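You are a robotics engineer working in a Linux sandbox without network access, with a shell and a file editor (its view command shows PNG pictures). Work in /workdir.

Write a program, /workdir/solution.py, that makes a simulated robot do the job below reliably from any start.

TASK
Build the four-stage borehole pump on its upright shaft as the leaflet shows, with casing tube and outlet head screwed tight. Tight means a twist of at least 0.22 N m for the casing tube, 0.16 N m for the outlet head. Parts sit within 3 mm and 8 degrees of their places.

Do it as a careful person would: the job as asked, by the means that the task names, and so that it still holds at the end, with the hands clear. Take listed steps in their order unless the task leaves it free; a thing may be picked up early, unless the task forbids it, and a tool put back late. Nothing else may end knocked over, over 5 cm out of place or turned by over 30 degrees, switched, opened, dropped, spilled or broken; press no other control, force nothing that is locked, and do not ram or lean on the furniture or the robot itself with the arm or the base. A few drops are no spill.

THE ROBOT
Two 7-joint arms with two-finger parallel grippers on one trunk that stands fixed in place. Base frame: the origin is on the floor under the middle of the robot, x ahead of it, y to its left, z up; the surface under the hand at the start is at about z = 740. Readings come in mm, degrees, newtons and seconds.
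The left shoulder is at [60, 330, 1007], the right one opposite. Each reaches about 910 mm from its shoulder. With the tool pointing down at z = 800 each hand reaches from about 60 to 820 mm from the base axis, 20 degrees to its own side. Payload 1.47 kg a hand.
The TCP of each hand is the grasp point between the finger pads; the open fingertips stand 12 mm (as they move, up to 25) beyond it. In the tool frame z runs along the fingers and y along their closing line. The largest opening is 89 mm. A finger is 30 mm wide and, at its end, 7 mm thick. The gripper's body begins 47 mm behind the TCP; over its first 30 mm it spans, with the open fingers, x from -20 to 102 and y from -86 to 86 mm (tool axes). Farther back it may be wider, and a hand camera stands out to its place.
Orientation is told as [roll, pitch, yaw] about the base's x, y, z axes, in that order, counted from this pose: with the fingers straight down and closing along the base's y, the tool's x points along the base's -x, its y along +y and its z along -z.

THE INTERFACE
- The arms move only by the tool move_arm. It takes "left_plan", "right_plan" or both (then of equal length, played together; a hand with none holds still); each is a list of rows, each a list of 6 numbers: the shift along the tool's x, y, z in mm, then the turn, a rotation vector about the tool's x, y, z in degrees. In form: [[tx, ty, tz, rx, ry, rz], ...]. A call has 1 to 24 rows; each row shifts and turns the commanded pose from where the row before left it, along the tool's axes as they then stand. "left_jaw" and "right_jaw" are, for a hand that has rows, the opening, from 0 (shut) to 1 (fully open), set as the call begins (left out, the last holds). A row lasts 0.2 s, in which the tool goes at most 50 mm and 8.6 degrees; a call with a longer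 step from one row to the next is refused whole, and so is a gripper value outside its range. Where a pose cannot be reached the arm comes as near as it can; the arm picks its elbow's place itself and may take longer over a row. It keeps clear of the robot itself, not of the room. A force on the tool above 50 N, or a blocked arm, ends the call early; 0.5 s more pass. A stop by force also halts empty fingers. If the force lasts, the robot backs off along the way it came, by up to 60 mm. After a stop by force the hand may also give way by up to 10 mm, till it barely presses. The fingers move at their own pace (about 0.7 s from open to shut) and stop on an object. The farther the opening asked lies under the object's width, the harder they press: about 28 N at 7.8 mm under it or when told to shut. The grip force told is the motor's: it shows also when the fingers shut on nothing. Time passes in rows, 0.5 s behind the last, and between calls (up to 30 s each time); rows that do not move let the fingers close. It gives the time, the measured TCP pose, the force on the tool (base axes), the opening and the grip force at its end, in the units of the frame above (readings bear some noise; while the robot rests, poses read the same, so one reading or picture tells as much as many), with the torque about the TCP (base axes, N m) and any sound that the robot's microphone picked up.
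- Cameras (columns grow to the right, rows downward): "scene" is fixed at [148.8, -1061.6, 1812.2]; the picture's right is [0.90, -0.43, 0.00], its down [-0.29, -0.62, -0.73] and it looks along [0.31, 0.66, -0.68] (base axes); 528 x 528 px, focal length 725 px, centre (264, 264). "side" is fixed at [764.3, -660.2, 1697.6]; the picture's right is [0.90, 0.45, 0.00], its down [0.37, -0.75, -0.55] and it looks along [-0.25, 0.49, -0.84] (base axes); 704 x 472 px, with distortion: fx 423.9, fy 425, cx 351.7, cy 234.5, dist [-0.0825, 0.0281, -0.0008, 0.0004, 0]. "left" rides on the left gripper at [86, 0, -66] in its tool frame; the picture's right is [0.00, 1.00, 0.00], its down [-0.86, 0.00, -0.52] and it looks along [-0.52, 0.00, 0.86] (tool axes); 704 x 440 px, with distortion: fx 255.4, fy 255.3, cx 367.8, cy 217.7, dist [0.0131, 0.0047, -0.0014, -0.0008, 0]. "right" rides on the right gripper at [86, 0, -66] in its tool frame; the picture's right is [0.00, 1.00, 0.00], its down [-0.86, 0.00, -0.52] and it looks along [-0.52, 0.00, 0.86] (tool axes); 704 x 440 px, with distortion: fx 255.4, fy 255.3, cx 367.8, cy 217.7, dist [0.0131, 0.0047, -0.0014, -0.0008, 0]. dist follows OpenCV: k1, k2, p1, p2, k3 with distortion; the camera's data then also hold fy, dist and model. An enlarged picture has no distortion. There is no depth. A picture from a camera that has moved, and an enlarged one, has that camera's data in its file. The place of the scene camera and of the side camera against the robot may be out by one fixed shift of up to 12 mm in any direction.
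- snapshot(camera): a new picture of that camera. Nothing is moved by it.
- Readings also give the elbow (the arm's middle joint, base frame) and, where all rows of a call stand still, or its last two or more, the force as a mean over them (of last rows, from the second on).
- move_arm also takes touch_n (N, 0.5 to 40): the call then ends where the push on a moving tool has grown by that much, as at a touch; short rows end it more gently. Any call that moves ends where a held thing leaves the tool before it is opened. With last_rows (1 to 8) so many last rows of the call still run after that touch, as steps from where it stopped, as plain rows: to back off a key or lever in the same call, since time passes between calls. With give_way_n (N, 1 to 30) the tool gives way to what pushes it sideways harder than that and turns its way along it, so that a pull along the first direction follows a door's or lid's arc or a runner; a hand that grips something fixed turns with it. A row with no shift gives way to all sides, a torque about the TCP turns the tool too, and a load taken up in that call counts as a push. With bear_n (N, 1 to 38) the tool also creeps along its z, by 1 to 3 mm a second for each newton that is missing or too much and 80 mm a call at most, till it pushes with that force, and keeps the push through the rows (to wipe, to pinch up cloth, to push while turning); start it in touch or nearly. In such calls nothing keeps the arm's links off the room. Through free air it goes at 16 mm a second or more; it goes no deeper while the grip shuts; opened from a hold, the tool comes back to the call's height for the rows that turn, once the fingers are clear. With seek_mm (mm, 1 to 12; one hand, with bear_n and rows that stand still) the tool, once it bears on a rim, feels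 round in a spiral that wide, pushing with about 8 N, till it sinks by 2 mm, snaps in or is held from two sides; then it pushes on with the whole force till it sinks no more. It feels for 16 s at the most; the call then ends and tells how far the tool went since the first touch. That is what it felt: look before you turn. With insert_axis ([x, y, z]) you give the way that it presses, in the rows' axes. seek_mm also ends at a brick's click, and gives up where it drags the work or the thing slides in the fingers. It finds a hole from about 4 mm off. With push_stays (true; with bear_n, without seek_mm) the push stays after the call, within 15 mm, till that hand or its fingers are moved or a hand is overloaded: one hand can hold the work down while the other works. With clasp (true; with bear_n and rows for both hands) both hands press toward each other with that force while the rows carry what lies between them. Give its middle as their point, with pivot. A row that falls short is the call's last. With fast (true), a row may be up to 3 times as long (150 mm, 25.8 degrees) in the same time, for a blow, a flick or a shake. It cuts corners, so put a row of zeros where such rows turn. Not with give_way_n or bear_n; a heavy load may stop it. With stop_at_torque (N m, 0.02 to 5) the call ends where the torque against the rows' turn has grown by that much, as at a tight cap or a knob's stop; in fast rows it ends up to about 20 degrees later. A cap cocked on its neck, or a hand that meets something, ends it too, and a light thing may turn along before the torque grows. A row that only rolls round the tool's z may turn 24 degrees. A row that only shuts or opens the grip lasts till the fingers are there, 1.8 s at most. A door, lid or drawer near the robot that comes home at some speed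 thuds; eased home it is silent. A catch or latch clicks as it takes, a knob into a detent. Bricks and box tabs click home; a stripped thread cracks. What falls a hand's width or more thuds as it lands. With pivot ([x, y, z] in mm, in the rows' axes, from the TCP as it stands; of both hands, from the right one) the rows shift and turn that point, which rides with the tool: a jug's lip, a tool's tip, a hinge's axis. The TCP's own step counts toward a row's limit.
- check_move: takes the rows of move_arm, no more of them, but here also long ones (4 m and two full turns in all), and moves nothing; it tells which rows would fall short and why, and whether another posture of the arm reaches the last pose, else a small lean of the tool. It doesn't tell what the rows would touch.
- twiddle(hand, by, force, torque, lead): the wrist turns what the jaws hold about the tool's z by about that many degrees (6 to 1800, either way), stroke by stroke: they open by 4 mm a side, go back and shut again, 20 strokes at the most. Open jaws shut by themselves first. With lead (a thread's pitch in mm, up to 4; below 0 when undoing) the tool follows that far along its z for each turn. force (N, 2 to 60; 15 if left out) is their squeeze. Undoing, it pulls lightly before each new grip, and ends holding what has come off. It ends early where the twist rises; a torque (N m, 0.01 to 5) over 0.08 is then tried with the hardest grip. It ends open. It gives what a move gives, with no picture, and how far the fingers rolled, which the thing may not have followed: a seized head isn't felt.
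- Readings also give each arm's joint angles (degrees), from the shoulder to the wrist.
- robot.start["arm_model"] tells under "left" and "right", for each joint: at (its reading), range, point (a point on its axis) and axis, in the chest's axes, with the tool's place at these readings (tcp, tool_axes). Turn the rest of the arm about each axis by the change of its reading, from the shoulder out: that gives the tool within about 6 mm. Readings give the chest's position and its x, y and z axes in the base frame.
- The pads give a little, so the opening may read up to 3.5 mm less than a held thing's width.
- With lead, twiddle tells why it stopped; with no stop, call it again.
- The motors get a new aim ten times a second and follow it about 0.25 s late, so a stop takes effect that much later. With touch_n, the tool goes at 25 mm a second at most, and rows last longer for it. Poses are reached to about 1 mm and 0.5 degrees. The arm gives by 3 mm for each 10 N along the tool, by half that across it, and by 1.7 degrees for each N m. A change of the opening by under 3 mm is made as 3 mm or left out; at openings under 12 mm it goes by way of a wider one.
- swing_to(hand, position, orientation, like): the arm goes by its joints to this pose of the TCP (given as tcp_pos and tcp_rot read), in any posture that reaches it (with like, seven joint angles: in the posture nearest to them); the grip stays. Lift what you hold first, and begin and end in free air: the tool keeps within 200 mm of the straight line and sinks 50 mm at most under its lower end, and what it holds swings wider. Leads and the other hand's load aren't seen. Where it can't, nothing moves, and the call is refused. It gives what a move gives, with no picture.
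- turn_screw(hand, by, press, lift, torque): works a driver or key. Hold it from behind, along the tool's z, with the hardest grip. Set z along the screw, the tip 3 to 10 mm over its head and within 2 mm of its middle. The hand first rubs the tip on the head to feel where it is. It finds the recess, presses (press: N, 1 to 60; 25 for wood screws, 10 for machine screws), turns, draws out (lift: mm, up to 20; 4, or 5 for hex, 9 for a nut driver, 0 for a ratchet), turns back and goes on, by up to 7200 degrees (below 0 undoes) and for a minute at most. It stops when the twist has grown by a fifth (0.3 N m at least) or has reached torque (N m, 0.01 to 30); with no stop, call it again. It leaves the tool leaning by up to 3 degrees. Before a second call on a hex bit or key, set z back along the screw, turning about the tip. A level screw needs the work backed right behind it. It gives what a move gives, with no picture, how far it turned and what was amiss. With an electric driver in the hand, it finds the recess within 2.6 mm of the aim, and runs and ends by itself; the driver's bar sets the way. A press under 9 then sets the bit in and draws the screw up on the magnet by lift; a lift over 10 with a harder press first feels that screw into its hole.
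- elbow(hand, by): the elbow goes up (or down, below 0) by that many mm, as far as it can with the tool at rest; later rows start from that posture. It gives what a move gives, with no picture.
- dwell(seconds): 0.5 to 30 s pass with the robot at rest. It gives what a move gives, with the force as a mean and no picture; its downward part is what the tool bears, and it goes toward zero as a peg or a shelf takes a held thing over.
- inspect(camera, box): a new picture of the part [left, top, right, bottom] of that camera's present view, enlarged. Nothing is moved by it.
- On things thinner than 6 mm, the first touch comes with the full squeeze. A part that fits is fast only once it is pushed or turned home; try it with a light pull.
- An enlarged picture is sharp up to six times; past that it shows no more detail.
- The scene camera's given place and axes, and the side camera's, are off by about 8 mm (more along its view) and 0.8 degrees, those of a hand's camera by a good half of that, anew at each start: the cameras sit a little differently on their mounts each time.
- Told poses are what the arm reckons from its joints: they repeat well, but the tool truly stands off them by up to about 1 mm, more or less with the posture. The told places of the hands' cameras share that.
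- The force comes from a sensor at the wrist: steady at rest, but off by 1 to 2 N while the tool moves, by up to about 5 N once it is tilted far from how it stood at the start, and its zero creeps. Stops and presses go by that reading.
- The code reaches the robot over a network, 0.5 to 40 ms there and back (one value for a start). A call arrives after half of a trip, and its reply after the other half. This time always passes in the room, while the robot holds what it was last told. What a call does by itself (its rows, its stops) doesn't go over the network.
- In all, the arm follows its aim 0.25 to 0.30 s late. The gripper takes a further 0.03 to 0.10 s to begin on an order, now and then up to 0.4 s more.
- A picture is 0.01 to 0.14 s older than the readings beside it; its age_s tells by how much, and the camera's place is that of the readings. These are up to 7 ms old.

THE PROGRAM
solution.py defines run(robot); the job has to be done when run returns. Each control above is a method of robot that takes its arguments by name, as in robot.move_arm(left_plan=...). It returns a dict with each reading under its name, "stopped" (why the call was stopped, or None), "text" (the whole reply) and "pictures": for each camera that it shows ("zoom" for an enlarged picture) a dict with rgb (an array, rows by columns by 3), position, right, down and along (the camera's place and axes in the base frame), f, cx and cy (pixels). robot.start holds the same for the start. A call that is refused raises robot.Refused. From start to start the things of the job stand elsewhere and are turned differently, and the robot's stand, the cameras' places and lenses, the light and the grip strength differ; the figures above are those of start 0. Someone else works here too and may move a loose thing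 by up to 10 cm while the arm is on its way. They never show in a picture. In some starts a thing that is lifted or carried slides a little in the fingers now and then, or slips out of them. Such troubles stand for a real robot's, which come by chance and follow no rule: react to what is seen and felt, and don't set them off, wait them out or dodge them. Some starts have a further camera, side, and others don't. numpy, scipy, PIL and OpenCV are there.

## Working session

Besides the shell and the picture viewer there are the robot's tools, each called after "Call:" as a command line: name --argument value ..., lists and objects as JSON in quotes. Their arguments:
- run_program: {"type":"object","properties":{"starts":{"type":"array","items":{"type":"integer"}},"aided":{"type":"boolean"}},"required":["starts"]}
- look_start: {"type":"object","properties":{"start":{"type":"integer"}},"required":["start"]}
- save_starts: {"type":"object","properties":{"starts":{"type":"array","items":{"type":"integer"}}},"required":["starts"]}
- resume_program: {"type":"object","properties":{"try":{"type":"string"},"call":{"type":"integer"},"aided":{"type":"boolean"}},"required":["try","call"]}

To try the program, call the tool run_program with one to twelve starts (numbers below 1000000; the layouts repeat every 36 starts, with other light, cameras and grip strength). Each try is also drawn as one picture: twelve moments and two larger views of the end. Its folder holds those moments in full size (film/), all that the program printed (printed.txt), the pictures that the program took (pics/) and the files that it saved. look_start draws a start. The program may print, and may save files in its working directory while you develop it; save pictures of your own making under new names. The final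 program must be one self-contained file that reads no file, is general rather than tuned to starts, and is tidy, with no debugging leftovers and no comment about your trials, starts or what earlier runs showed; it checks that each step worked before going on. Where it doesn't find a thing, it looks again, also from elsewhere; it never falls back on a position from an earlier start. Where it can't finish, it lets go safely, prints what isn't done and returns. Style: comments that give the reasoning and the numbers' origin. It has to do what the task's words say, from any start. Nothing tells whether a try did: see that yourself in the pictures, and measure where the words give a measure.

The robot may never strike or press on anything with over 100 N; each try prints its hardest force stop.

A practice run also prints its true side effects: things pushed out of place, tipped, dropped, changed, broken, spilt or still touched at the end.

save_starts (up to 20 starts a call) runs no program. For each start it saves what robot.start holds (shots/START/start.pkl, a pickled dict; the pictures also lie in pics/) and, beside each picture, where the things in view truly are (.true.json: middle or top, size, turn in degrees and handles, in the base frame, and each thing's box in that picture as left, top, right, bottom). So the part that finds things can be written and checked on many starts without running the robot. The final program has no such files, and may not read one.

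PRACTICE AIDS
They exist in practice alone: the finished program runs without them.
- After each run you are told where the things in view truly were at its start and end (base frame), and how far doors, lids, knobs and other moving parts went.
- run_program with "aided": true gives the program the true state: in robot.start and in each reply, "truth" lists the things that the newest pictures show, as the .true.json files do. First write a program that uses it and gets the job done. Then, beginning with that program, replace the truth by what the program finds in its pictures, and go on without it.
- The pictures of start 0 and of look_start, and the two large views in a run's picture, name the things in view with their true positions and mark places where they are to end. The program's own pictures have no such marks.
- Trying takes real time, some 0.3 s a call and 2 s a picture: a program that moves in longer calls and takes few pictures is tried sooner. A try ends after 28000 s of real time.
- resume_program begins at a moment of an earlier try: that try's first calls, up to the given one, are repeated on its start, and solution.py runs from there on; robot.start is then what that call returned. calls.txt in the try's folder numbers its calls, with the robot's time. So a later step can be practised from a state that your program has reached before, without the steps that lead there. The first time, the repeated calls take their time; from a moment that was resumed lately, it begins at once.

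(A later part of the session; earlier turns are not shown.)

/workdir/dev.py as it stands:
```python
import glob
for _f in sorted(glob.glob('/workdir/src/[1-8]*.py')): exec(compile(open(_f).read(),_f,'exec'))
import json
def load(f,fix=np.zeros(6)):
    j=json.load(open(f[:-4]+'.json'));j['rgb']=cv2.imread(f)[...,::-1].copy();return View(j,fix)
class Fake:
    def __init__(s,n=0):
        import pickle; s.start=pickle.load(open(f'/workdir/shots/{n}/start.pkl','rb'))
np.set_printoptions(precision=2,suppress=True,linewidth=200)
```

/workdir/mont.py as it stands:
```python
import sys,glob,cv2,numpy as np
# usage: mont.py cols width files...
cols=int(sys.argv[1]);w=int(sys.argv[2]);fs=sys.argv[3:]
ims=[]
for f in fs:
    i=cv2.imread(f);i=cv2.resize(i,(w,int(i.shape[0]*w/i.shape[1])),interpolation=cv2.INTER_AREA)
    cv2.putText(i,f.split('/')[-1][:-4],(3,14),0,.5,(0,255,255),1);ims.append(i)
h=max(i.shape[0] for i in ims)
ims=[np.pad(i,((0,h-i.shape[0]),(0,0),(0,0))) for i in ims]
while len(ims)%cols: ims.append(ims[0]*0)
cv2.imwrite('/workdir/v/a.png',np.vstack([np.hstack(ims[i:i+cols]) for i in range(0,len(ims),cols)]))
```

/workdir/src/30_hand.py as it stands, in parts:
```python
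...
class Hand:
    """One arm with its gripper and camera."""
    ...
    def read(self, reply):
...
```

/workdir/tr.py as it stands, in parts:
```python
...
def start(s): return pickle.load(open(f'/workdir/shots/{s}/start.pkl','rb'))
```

View /workdir/v/b.png

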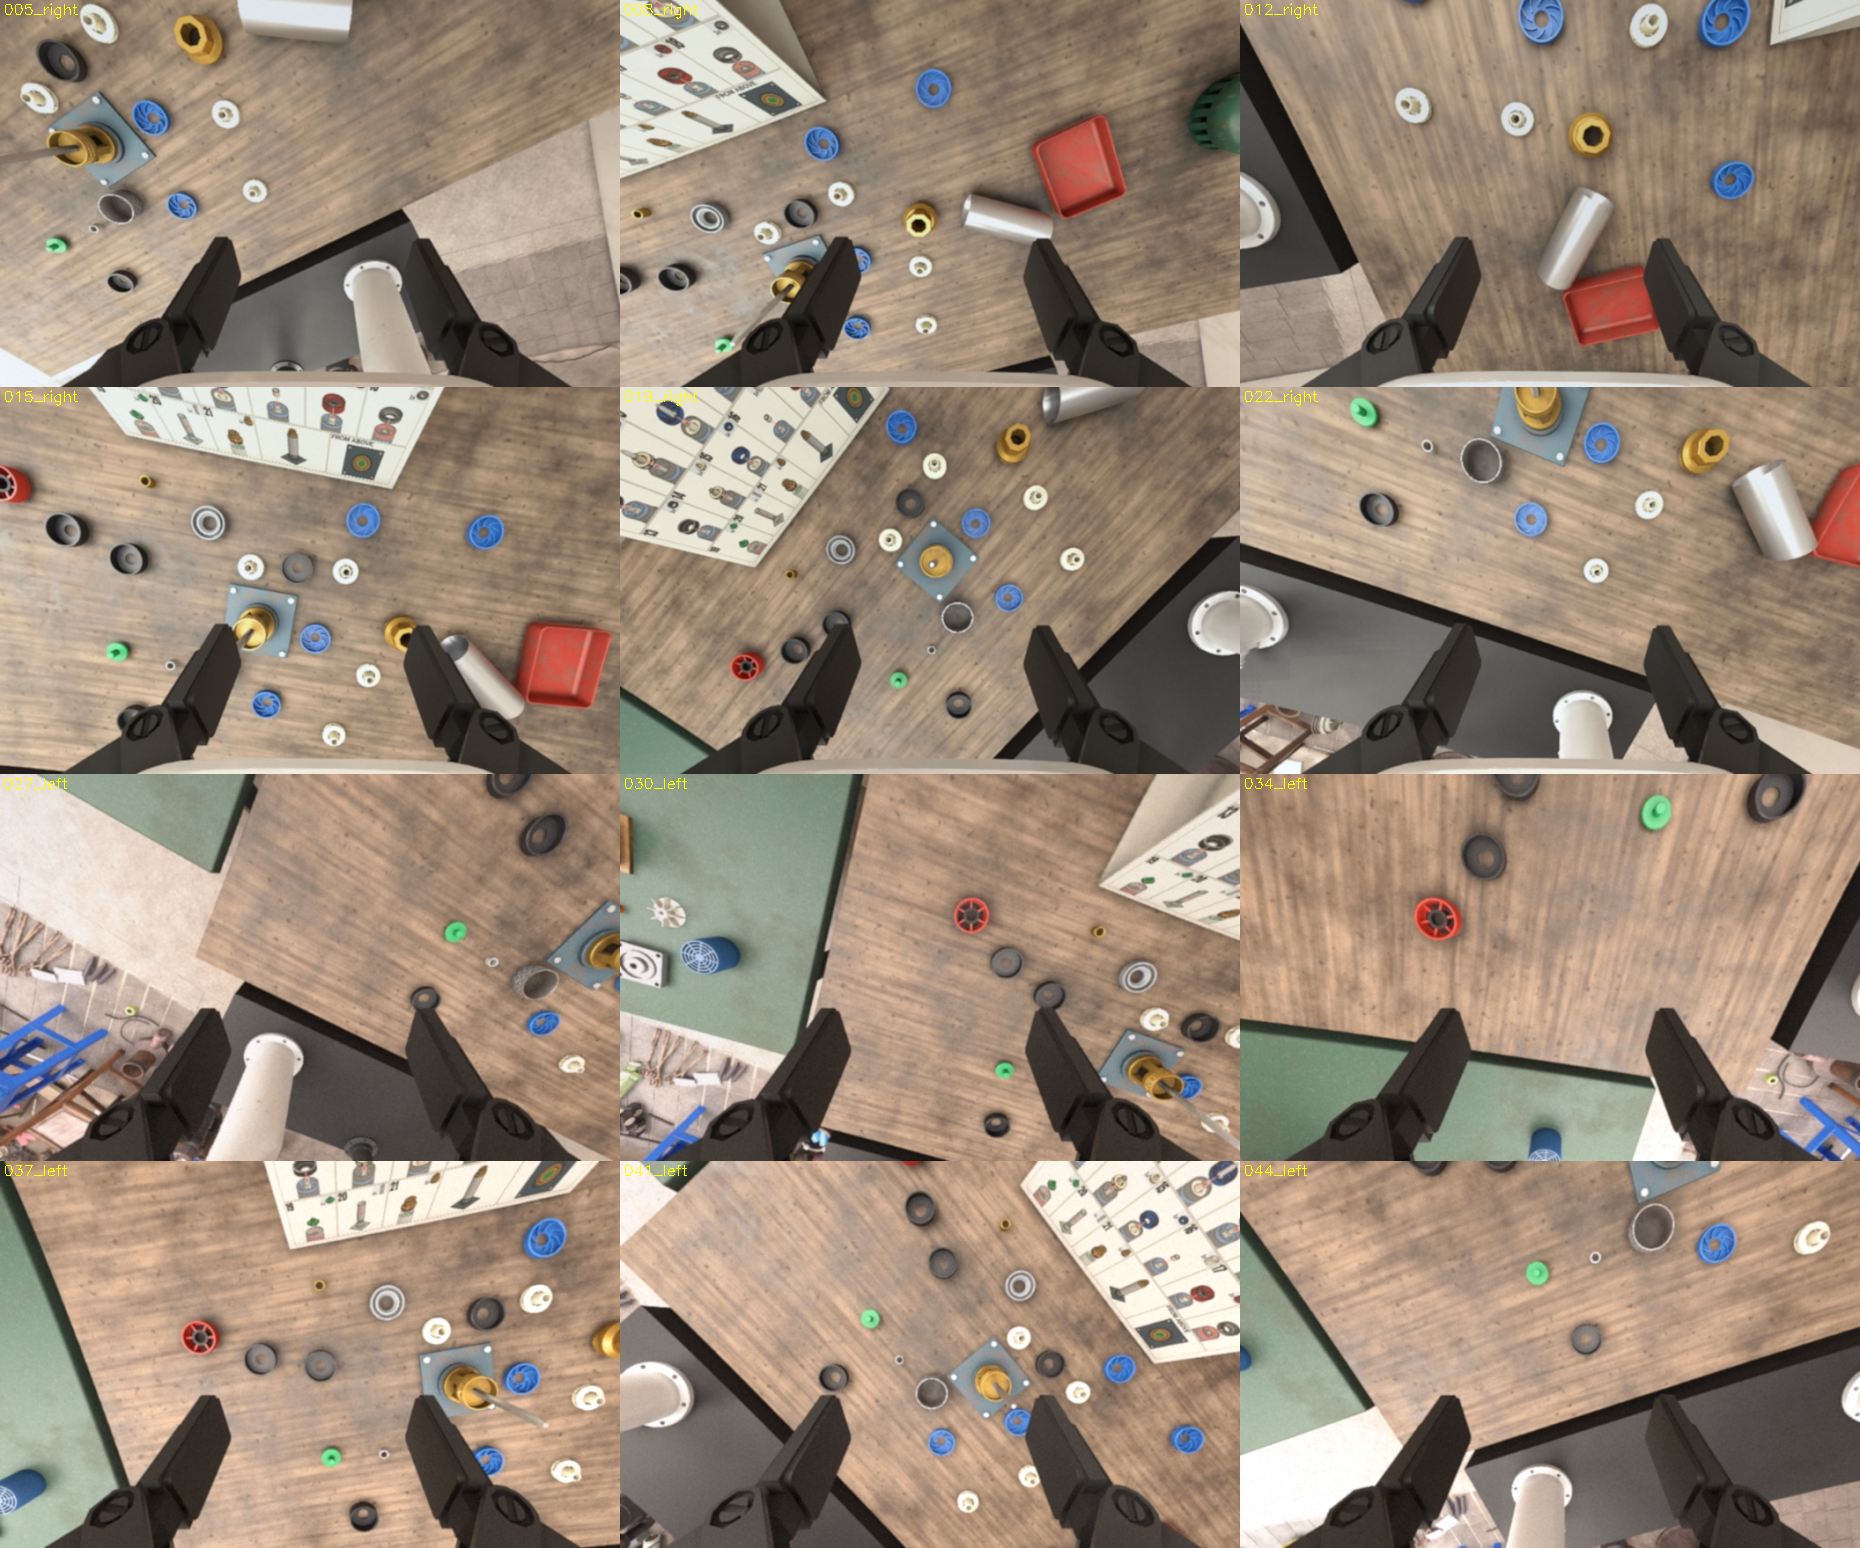

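View /workdir/v/a.png

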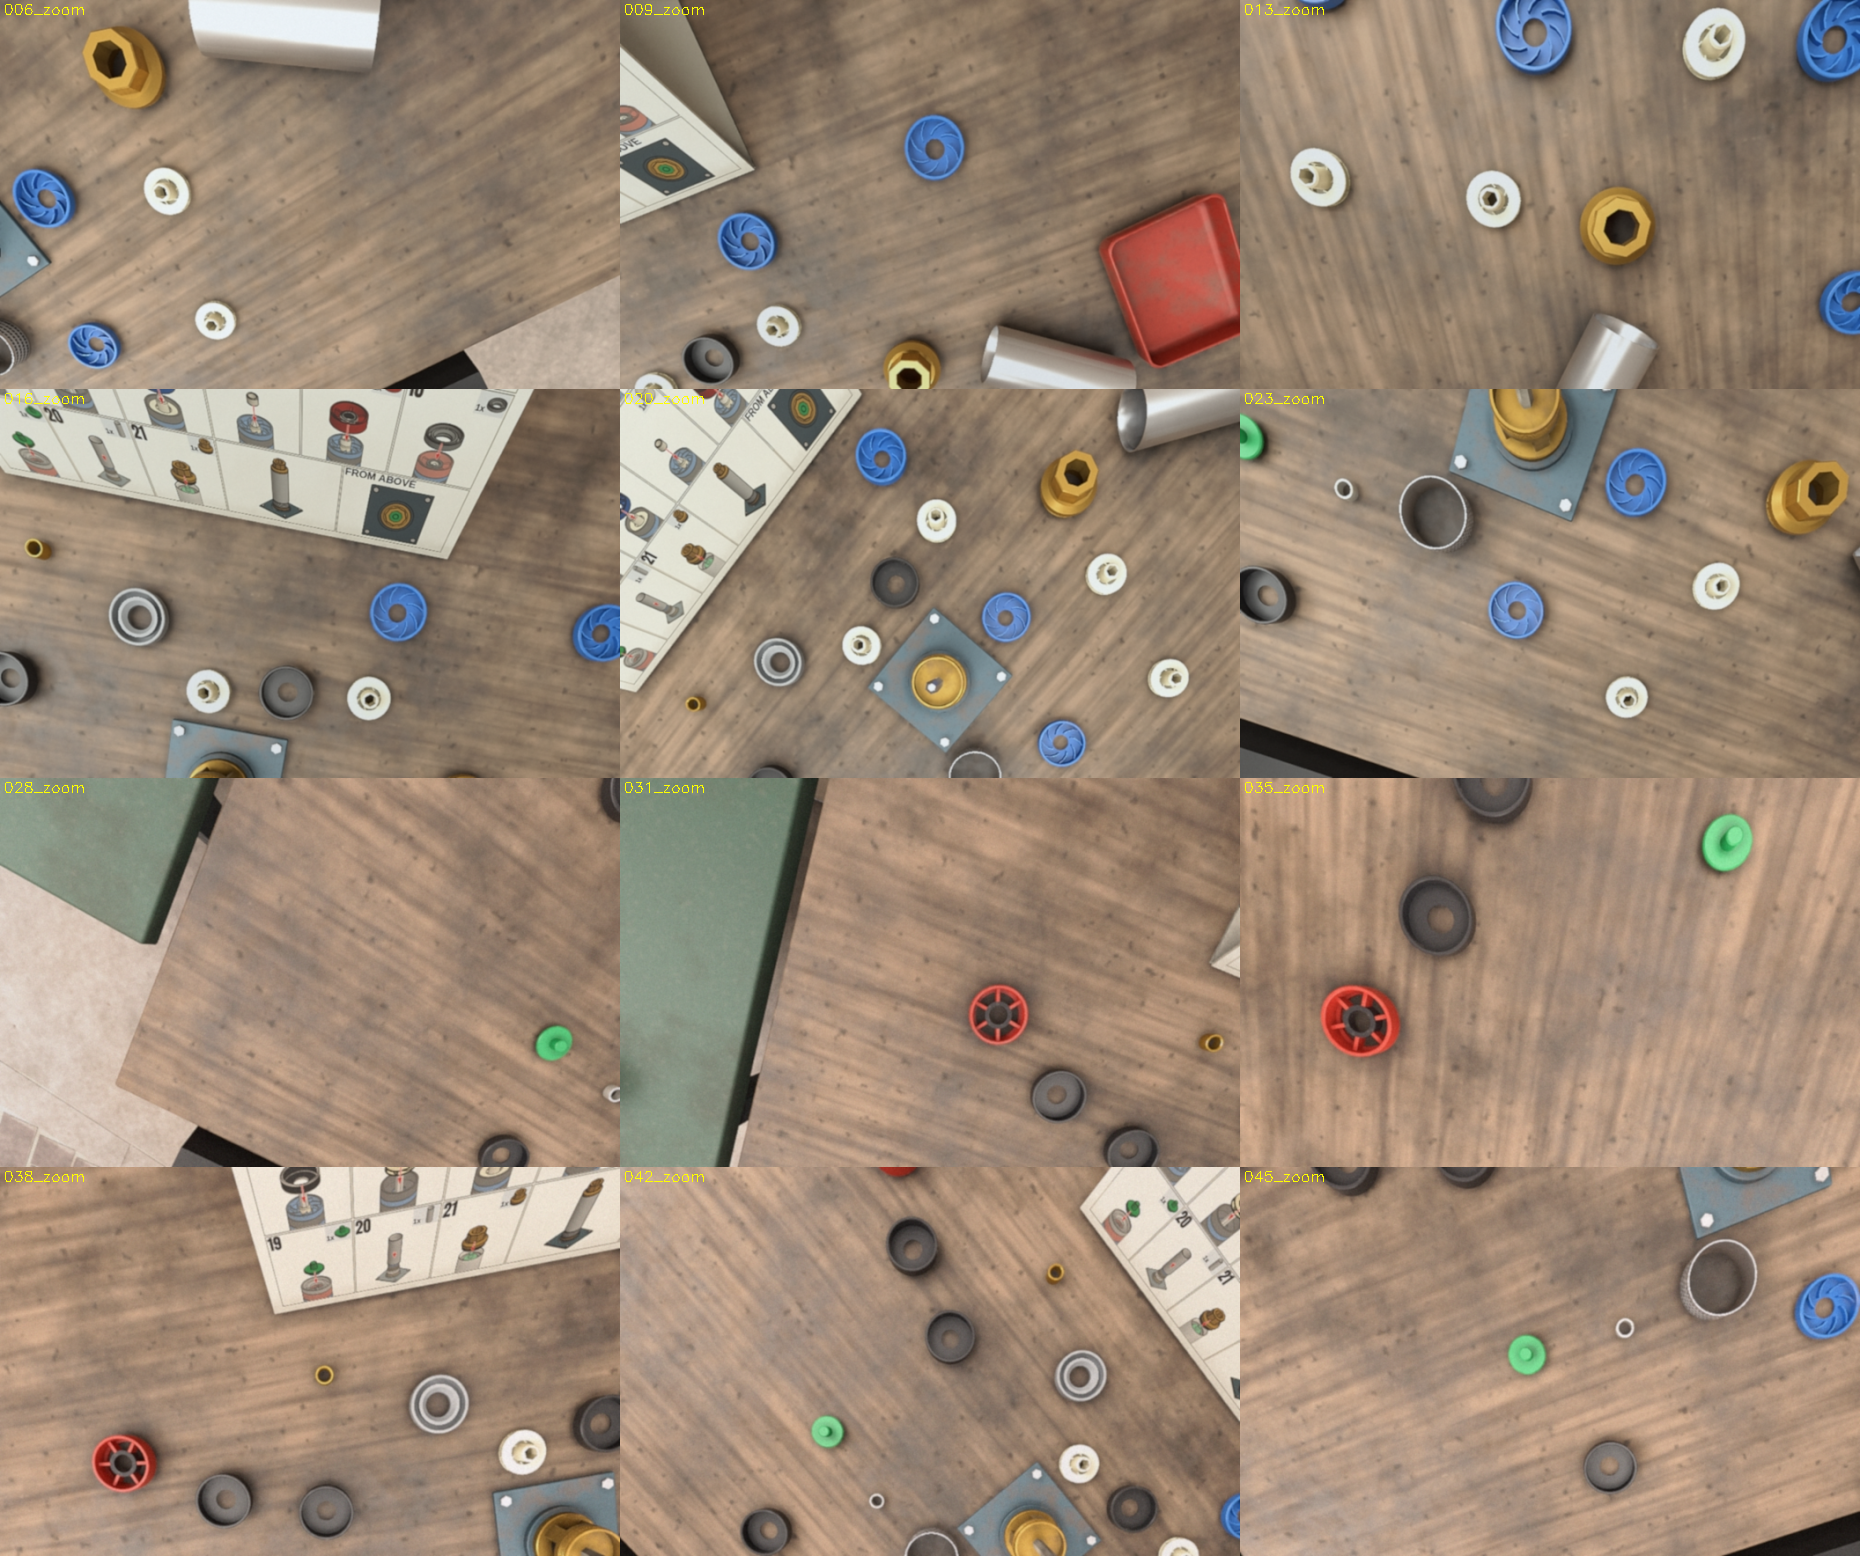

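```bash
cd /workdir; python mont.py 4 470 $(ls runs/012_start0/pics/*zoom.png | tail -18) && echo ok
```

```text
ok
```

View /workdir/v/a.png

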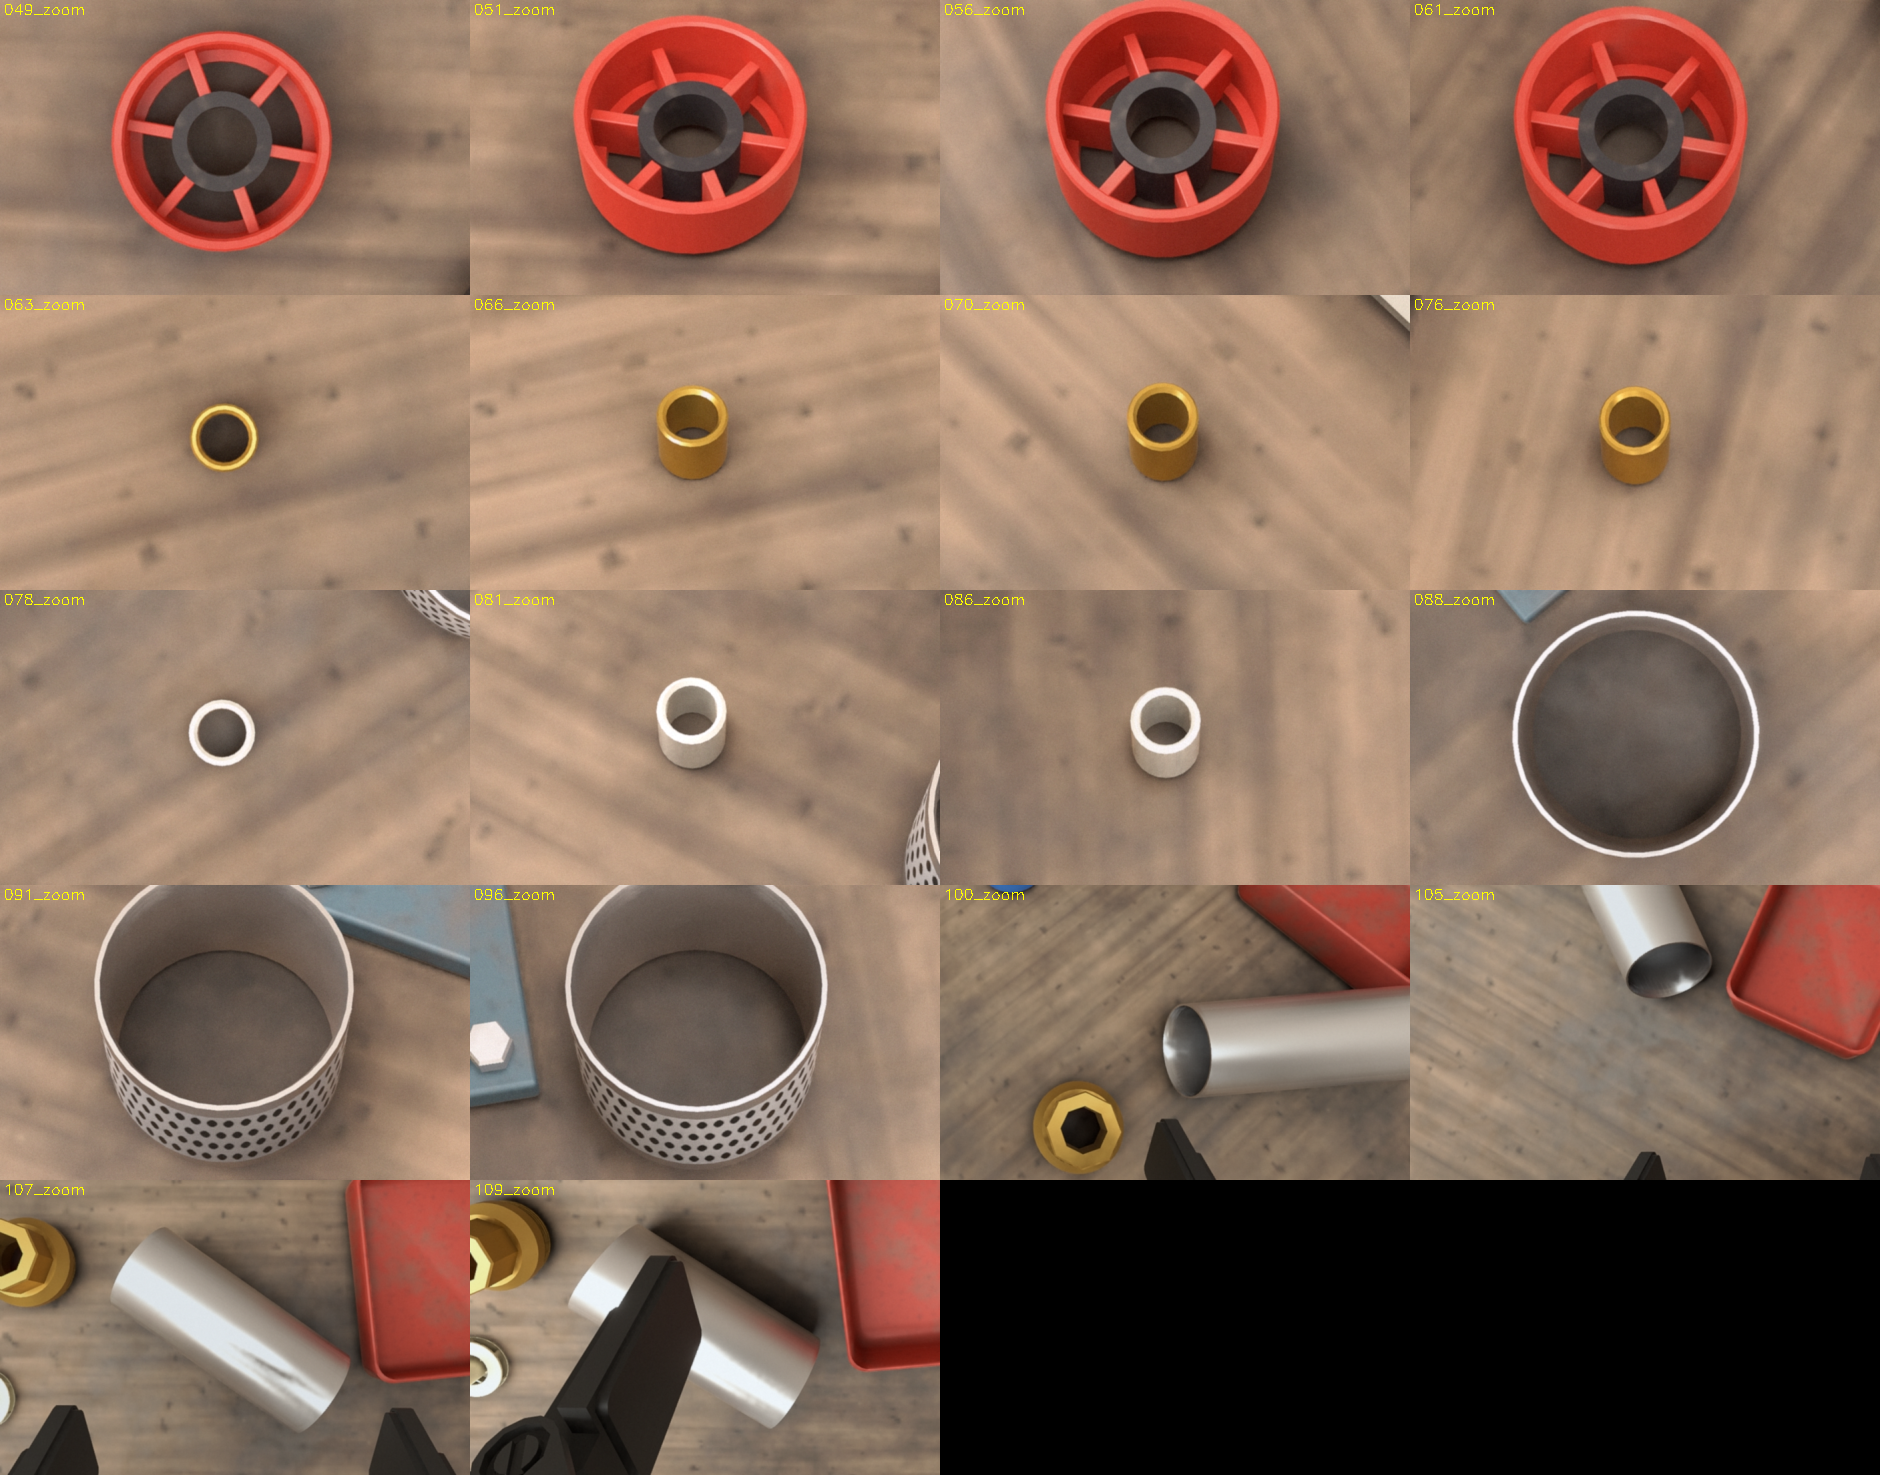

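```bash
cd /workdir; F=""; for s in 2 3 5 6 9 11 13; do F="$F $(ls runs/012_start$s/pics/*_right.png | sed -n '3p;6p') $(ls runs/012_start$s/pics/*_left.png | sed -n '5p')"; done; python mont.py 3 560 $F && echo ok
```

```text
ok
```

View /workdir/v/a.png

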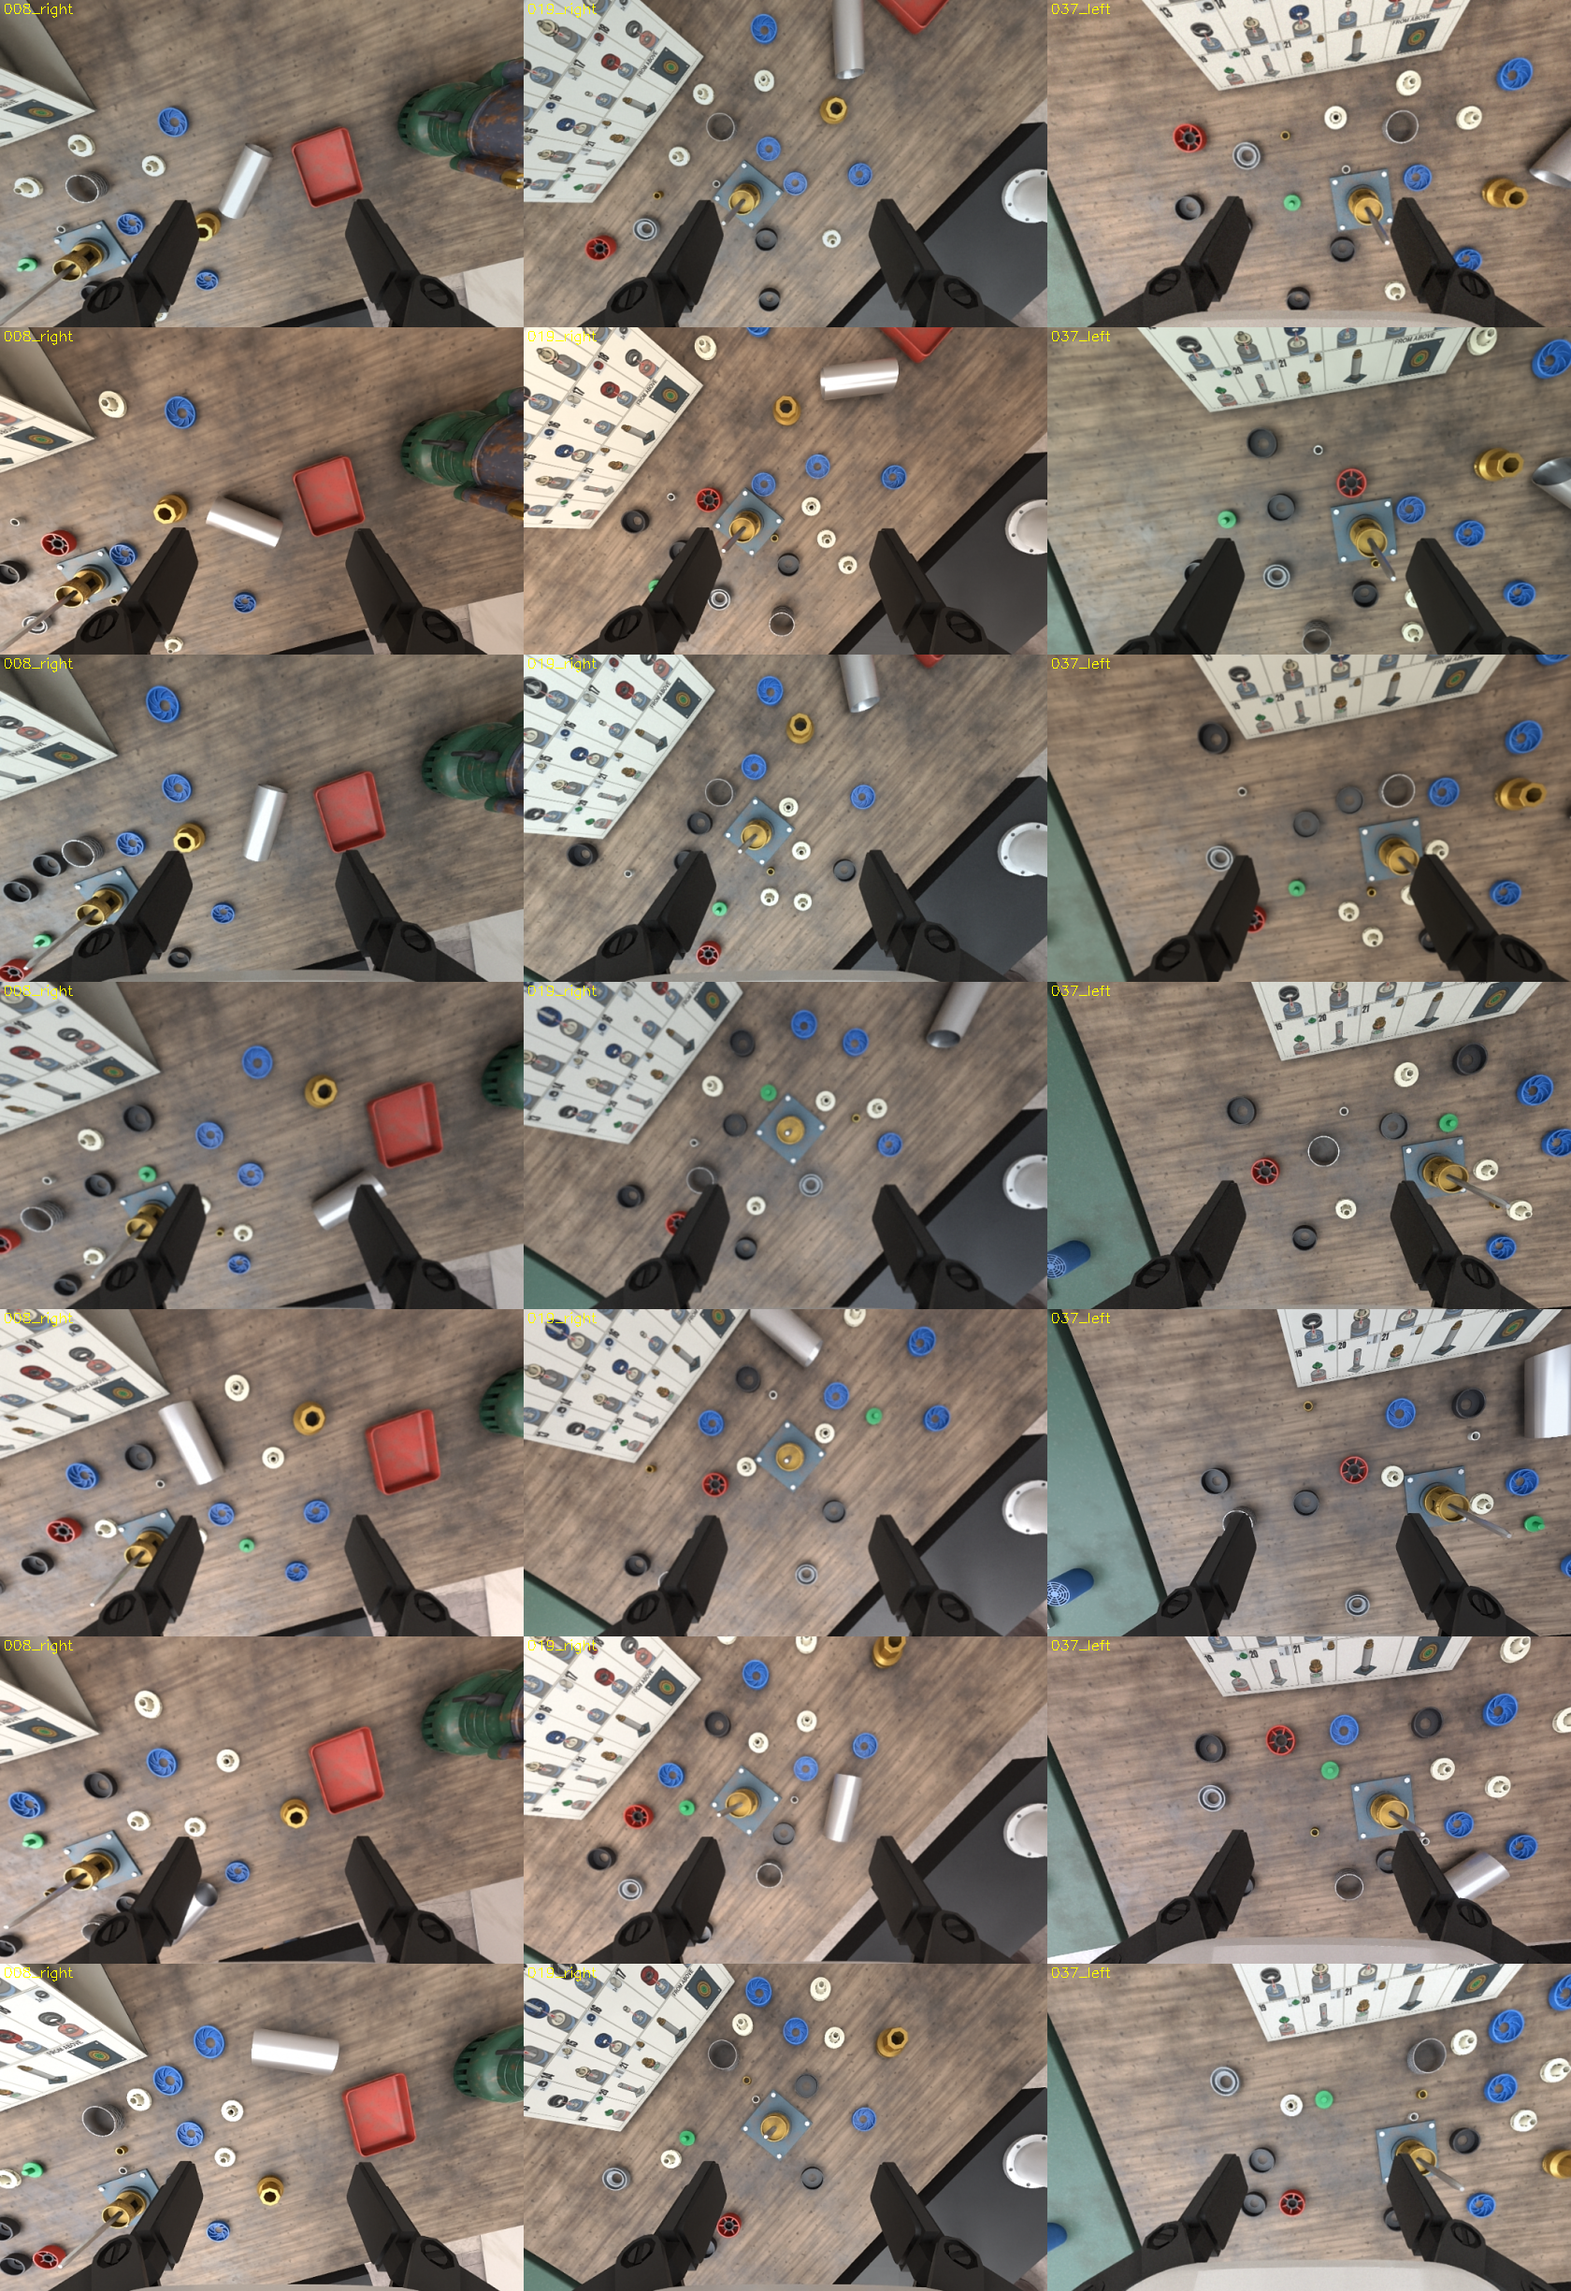

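```bash
cd /workdir; cat > /tmp/a.py <<'E'
exec(open('/workdir/dev.py').read())
for n in range(20):
    f=Fake(n);o=[]
    for name in ('right','left'):
        h=Hand(f,name);p=f.start['pictures'][name]
        o+=[np.round((np.array(p['position'])-h.tcp)@h.tool,1),np.round(np.array(p['along'])@h.tool,3),p['rgb'].shape[:2],round(p['f']),round(p['cx']),round(p['cy']),np.round(p.get('dist',[0])[0],3)]
    print(n,*o)
E
python /tmp/a.py; cat runs/012_start3/pics/009_zoom.json; cat shots/0/pics/000_right.true.json | head -c 900
```

```text
0 [ 85.8   0.1 -65.6] [-0.52 -0.    0.86] (440, 704) 255 368 218 0.013 [ 86.1  -1.2 -66. ] [-0.52  0.    0.86] (440, 704) 255 368 218 0.013
1 [ 86.9   0.5 -65.5] [-0.52 -0.    0.86] (440, 704) 255 368 218 0.013 [ 84.8   0.8 -66. ] [-0.52 -0.    0.86] (440, 704) 255 368 218 0.013
2 [ 86.9  -0.4 -65.7] [-0.52 -0.    0.86] (440, 704) 255 368 218 0.013 [ 86.7   1.9 -66.4] [-0.52 -0.    0.86] (440, 704) 255 368 218 0.013
3 [ 87.4  -0.3 -65.6] [-0.52  0.    0.86] (440, 704) 255 368 218 0.013 [ 87.3   1.8 -66.2] [-0.52  0.    0.86] (440, 704) 255 368 218 0.013
4 [ 85.8  -0.1 -65.5] [-0.52  0.    0.86] (440, 704) 255 368 218 0.013 [ 87.2  -1.4 -66.3] [-0.52 -0.    0.86] (440, 704) 255 368 218 0.013
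5 [ 85.8   0.4 -65.7] [-0.52 -0.    0.86] (440, 704) 255 368 218 0.013 [ 85.6  -1.4 -66.2] [-0.52 -0.    0.86] (440, 704) 255 368 218 0.013
6 [ 86.1   0.1 -65.7] [-0.52 -0.    0.86] (440, 704) 255 368 218 0.013 [ 85.4  -0.4 -66.1] [-0.52 -0.    0.85] (440, 704) 255 368 218 0.013
7 [ 86.9   0.5 -65.4] [-0.52  0.    0.86] (440, 704) 255 368 218 0.013 [ 84.8   0.7 -66.1] [-0.52  0.    0.86] (440, 704) 255 368 218 0.013
8 [ 86.8  -0.3 -65.5] [-0.52  0.    0.86] (440, 704) 255 368 218 0.013 [ 88.3   0.4 -66.2] [-0.52  0.    0.86] (440, 704) 255 368 218 0.013
9 [ 86.9  -0.5 -65.5] [-0.52 -0.    0.86] (440, 704) 255 368 218 0.013 [ 87.2   1.7 -66.1] [-0.52 -0.    0.86] (440, 704) 255 368 218 0.013
10 [ 86.4  -0.2 -65.8] [-0.52 -0.    0.86] (440, 704) 255 368 218 0.013 [ 87.8  -0.1 -66.2] [-0.52 -0.    0.86] (440, 704) 255 368 218 0.013
11 [ 86.   -0.5 -65.7] [-0.52  0.    0.86] (440, 704) 255 368 218 0.013 [ 87.7  -0.8 -66.1] [-0.52  0.    0.86] (440, 704) 255 368 218 0.013
12 [ 86.8  -0.6 -65.5] [-0.52  0.    0.86] (440, 704) 255 368 218 0.013 [ 86.9   0.5 -62.6] [-0.52  0.    0.86] (440, 704) 255 368 218 0.013
13 [ 86.2  -0.4 -66. ] [-0.52 -0.    0.86] (440, 704) 255 368 218 0.013 [ 87.4  -0.6 -66.1] [-0.52 -0.    0.86] (440, 704) 255 368 218 0.013
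14 [ 85.8   0.  -65.5] [-0.52 -0.    0.86] (440, 704) 255 368 218 0.013 [ 86.8  -1.9 -66. ] [-0.52  0.    0.85] (440, 704) 255 368 218 0.013
15 [ 85.8  -0.2 -65.7] [-0.52 -0.    0.85] (440, 704) 255 368 218 0.013 [ 87.2  -1.1 -66.2] [-0.52  0.    0.86] (440, 704) 255 368 218 0.013
16 [ 87.    0.2 -65.7] [-0.52  0.    0.86] (440, 704) 255 368 218 0.013 [ 85.7   1.3 -66.2] [-0.52 -0.    0.86] (440, 704) 255 368 218 0.013
17 [ 85.9  -0.4 -65.4] [-0.52 -0.    0.86] (440, 704) 255 368 218 0.013 [ 86.5  -1.6 -65.3] [-0.52 -0.    0.86] (440, 704) 255 368 218 0.013
18 [ 86.7  -0.2 -65.5] [-0.52 -0.    0.86] (440, 704) 255 368 218 0.013 [ 86.5   1.7 -66.3] [-0.52 -0.    0.86] (440, 704) 255 368 218 0.013
19 [ 87.1   0.1 -66. ] [-0.52  0.    0.86] (440, 704) 255 368 218 0.013 [ 87.    1.5 -66. ] [-0.52  0.    0.86] (440, 704) 255 368 218 0.013
{"position": [719.0, -401.4, 1120.3], "right": [-0.341, -0.9401, -0.0026], "down": [-0.9078, 0.3285, 0.2606], "along": [-0.2442, 0.0913, -0.9654], "f": 433.0, "cx": 377.0, "cy": 365.0, "age_s": 0.023}{"time_s": 0.0, "things": [{"name": "strainer ring", "centre": [465.0, -4.0, 753.0], "size": [59.0, 59.0, 26.0], "yaw": -54.0, "tilt": 0, "foot_top_z": [740.0, 766.0], "box": [433, 168, 469, 202]}, {"name": "thrust spacer", "centre": [765.0, 145.0, 746.0], "size": [17.0, 17.0, 12.0], "yaw": -2.0, "tilt": 0, "foot_top_z": [740.0, 752.0]}, {"name": "stage cup", "centre": [673.0, -111.0, 748.0], "size": [54.0, 54.0, 16.0], "yaw": 96.0, "tilt": 0, "foot_top_z": [740.0, 755.0], "box": [377, 256, 401, 277]}, {"name": "stage impeller", "centre": [682.0, -193.0, 750.0], "size": [42.0, 43.0, 21.0], "yaw": 100.0, "tilt": 0, "foot_top_z": [740.0, 761.0], "box": [345, 259, 363, 275]}, {"name": "stage diffuser", "centre": [410.0, -97.0, 746.0], "size": [54.0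, 54.0, 12.0], "yaw": 165.0, "tilt": 0, "foot_top_z": [740.0, 751.0], "box": [388, 140, 418, 170]}, {"name": "stage cup", "centre": [636.0, 167.0
```

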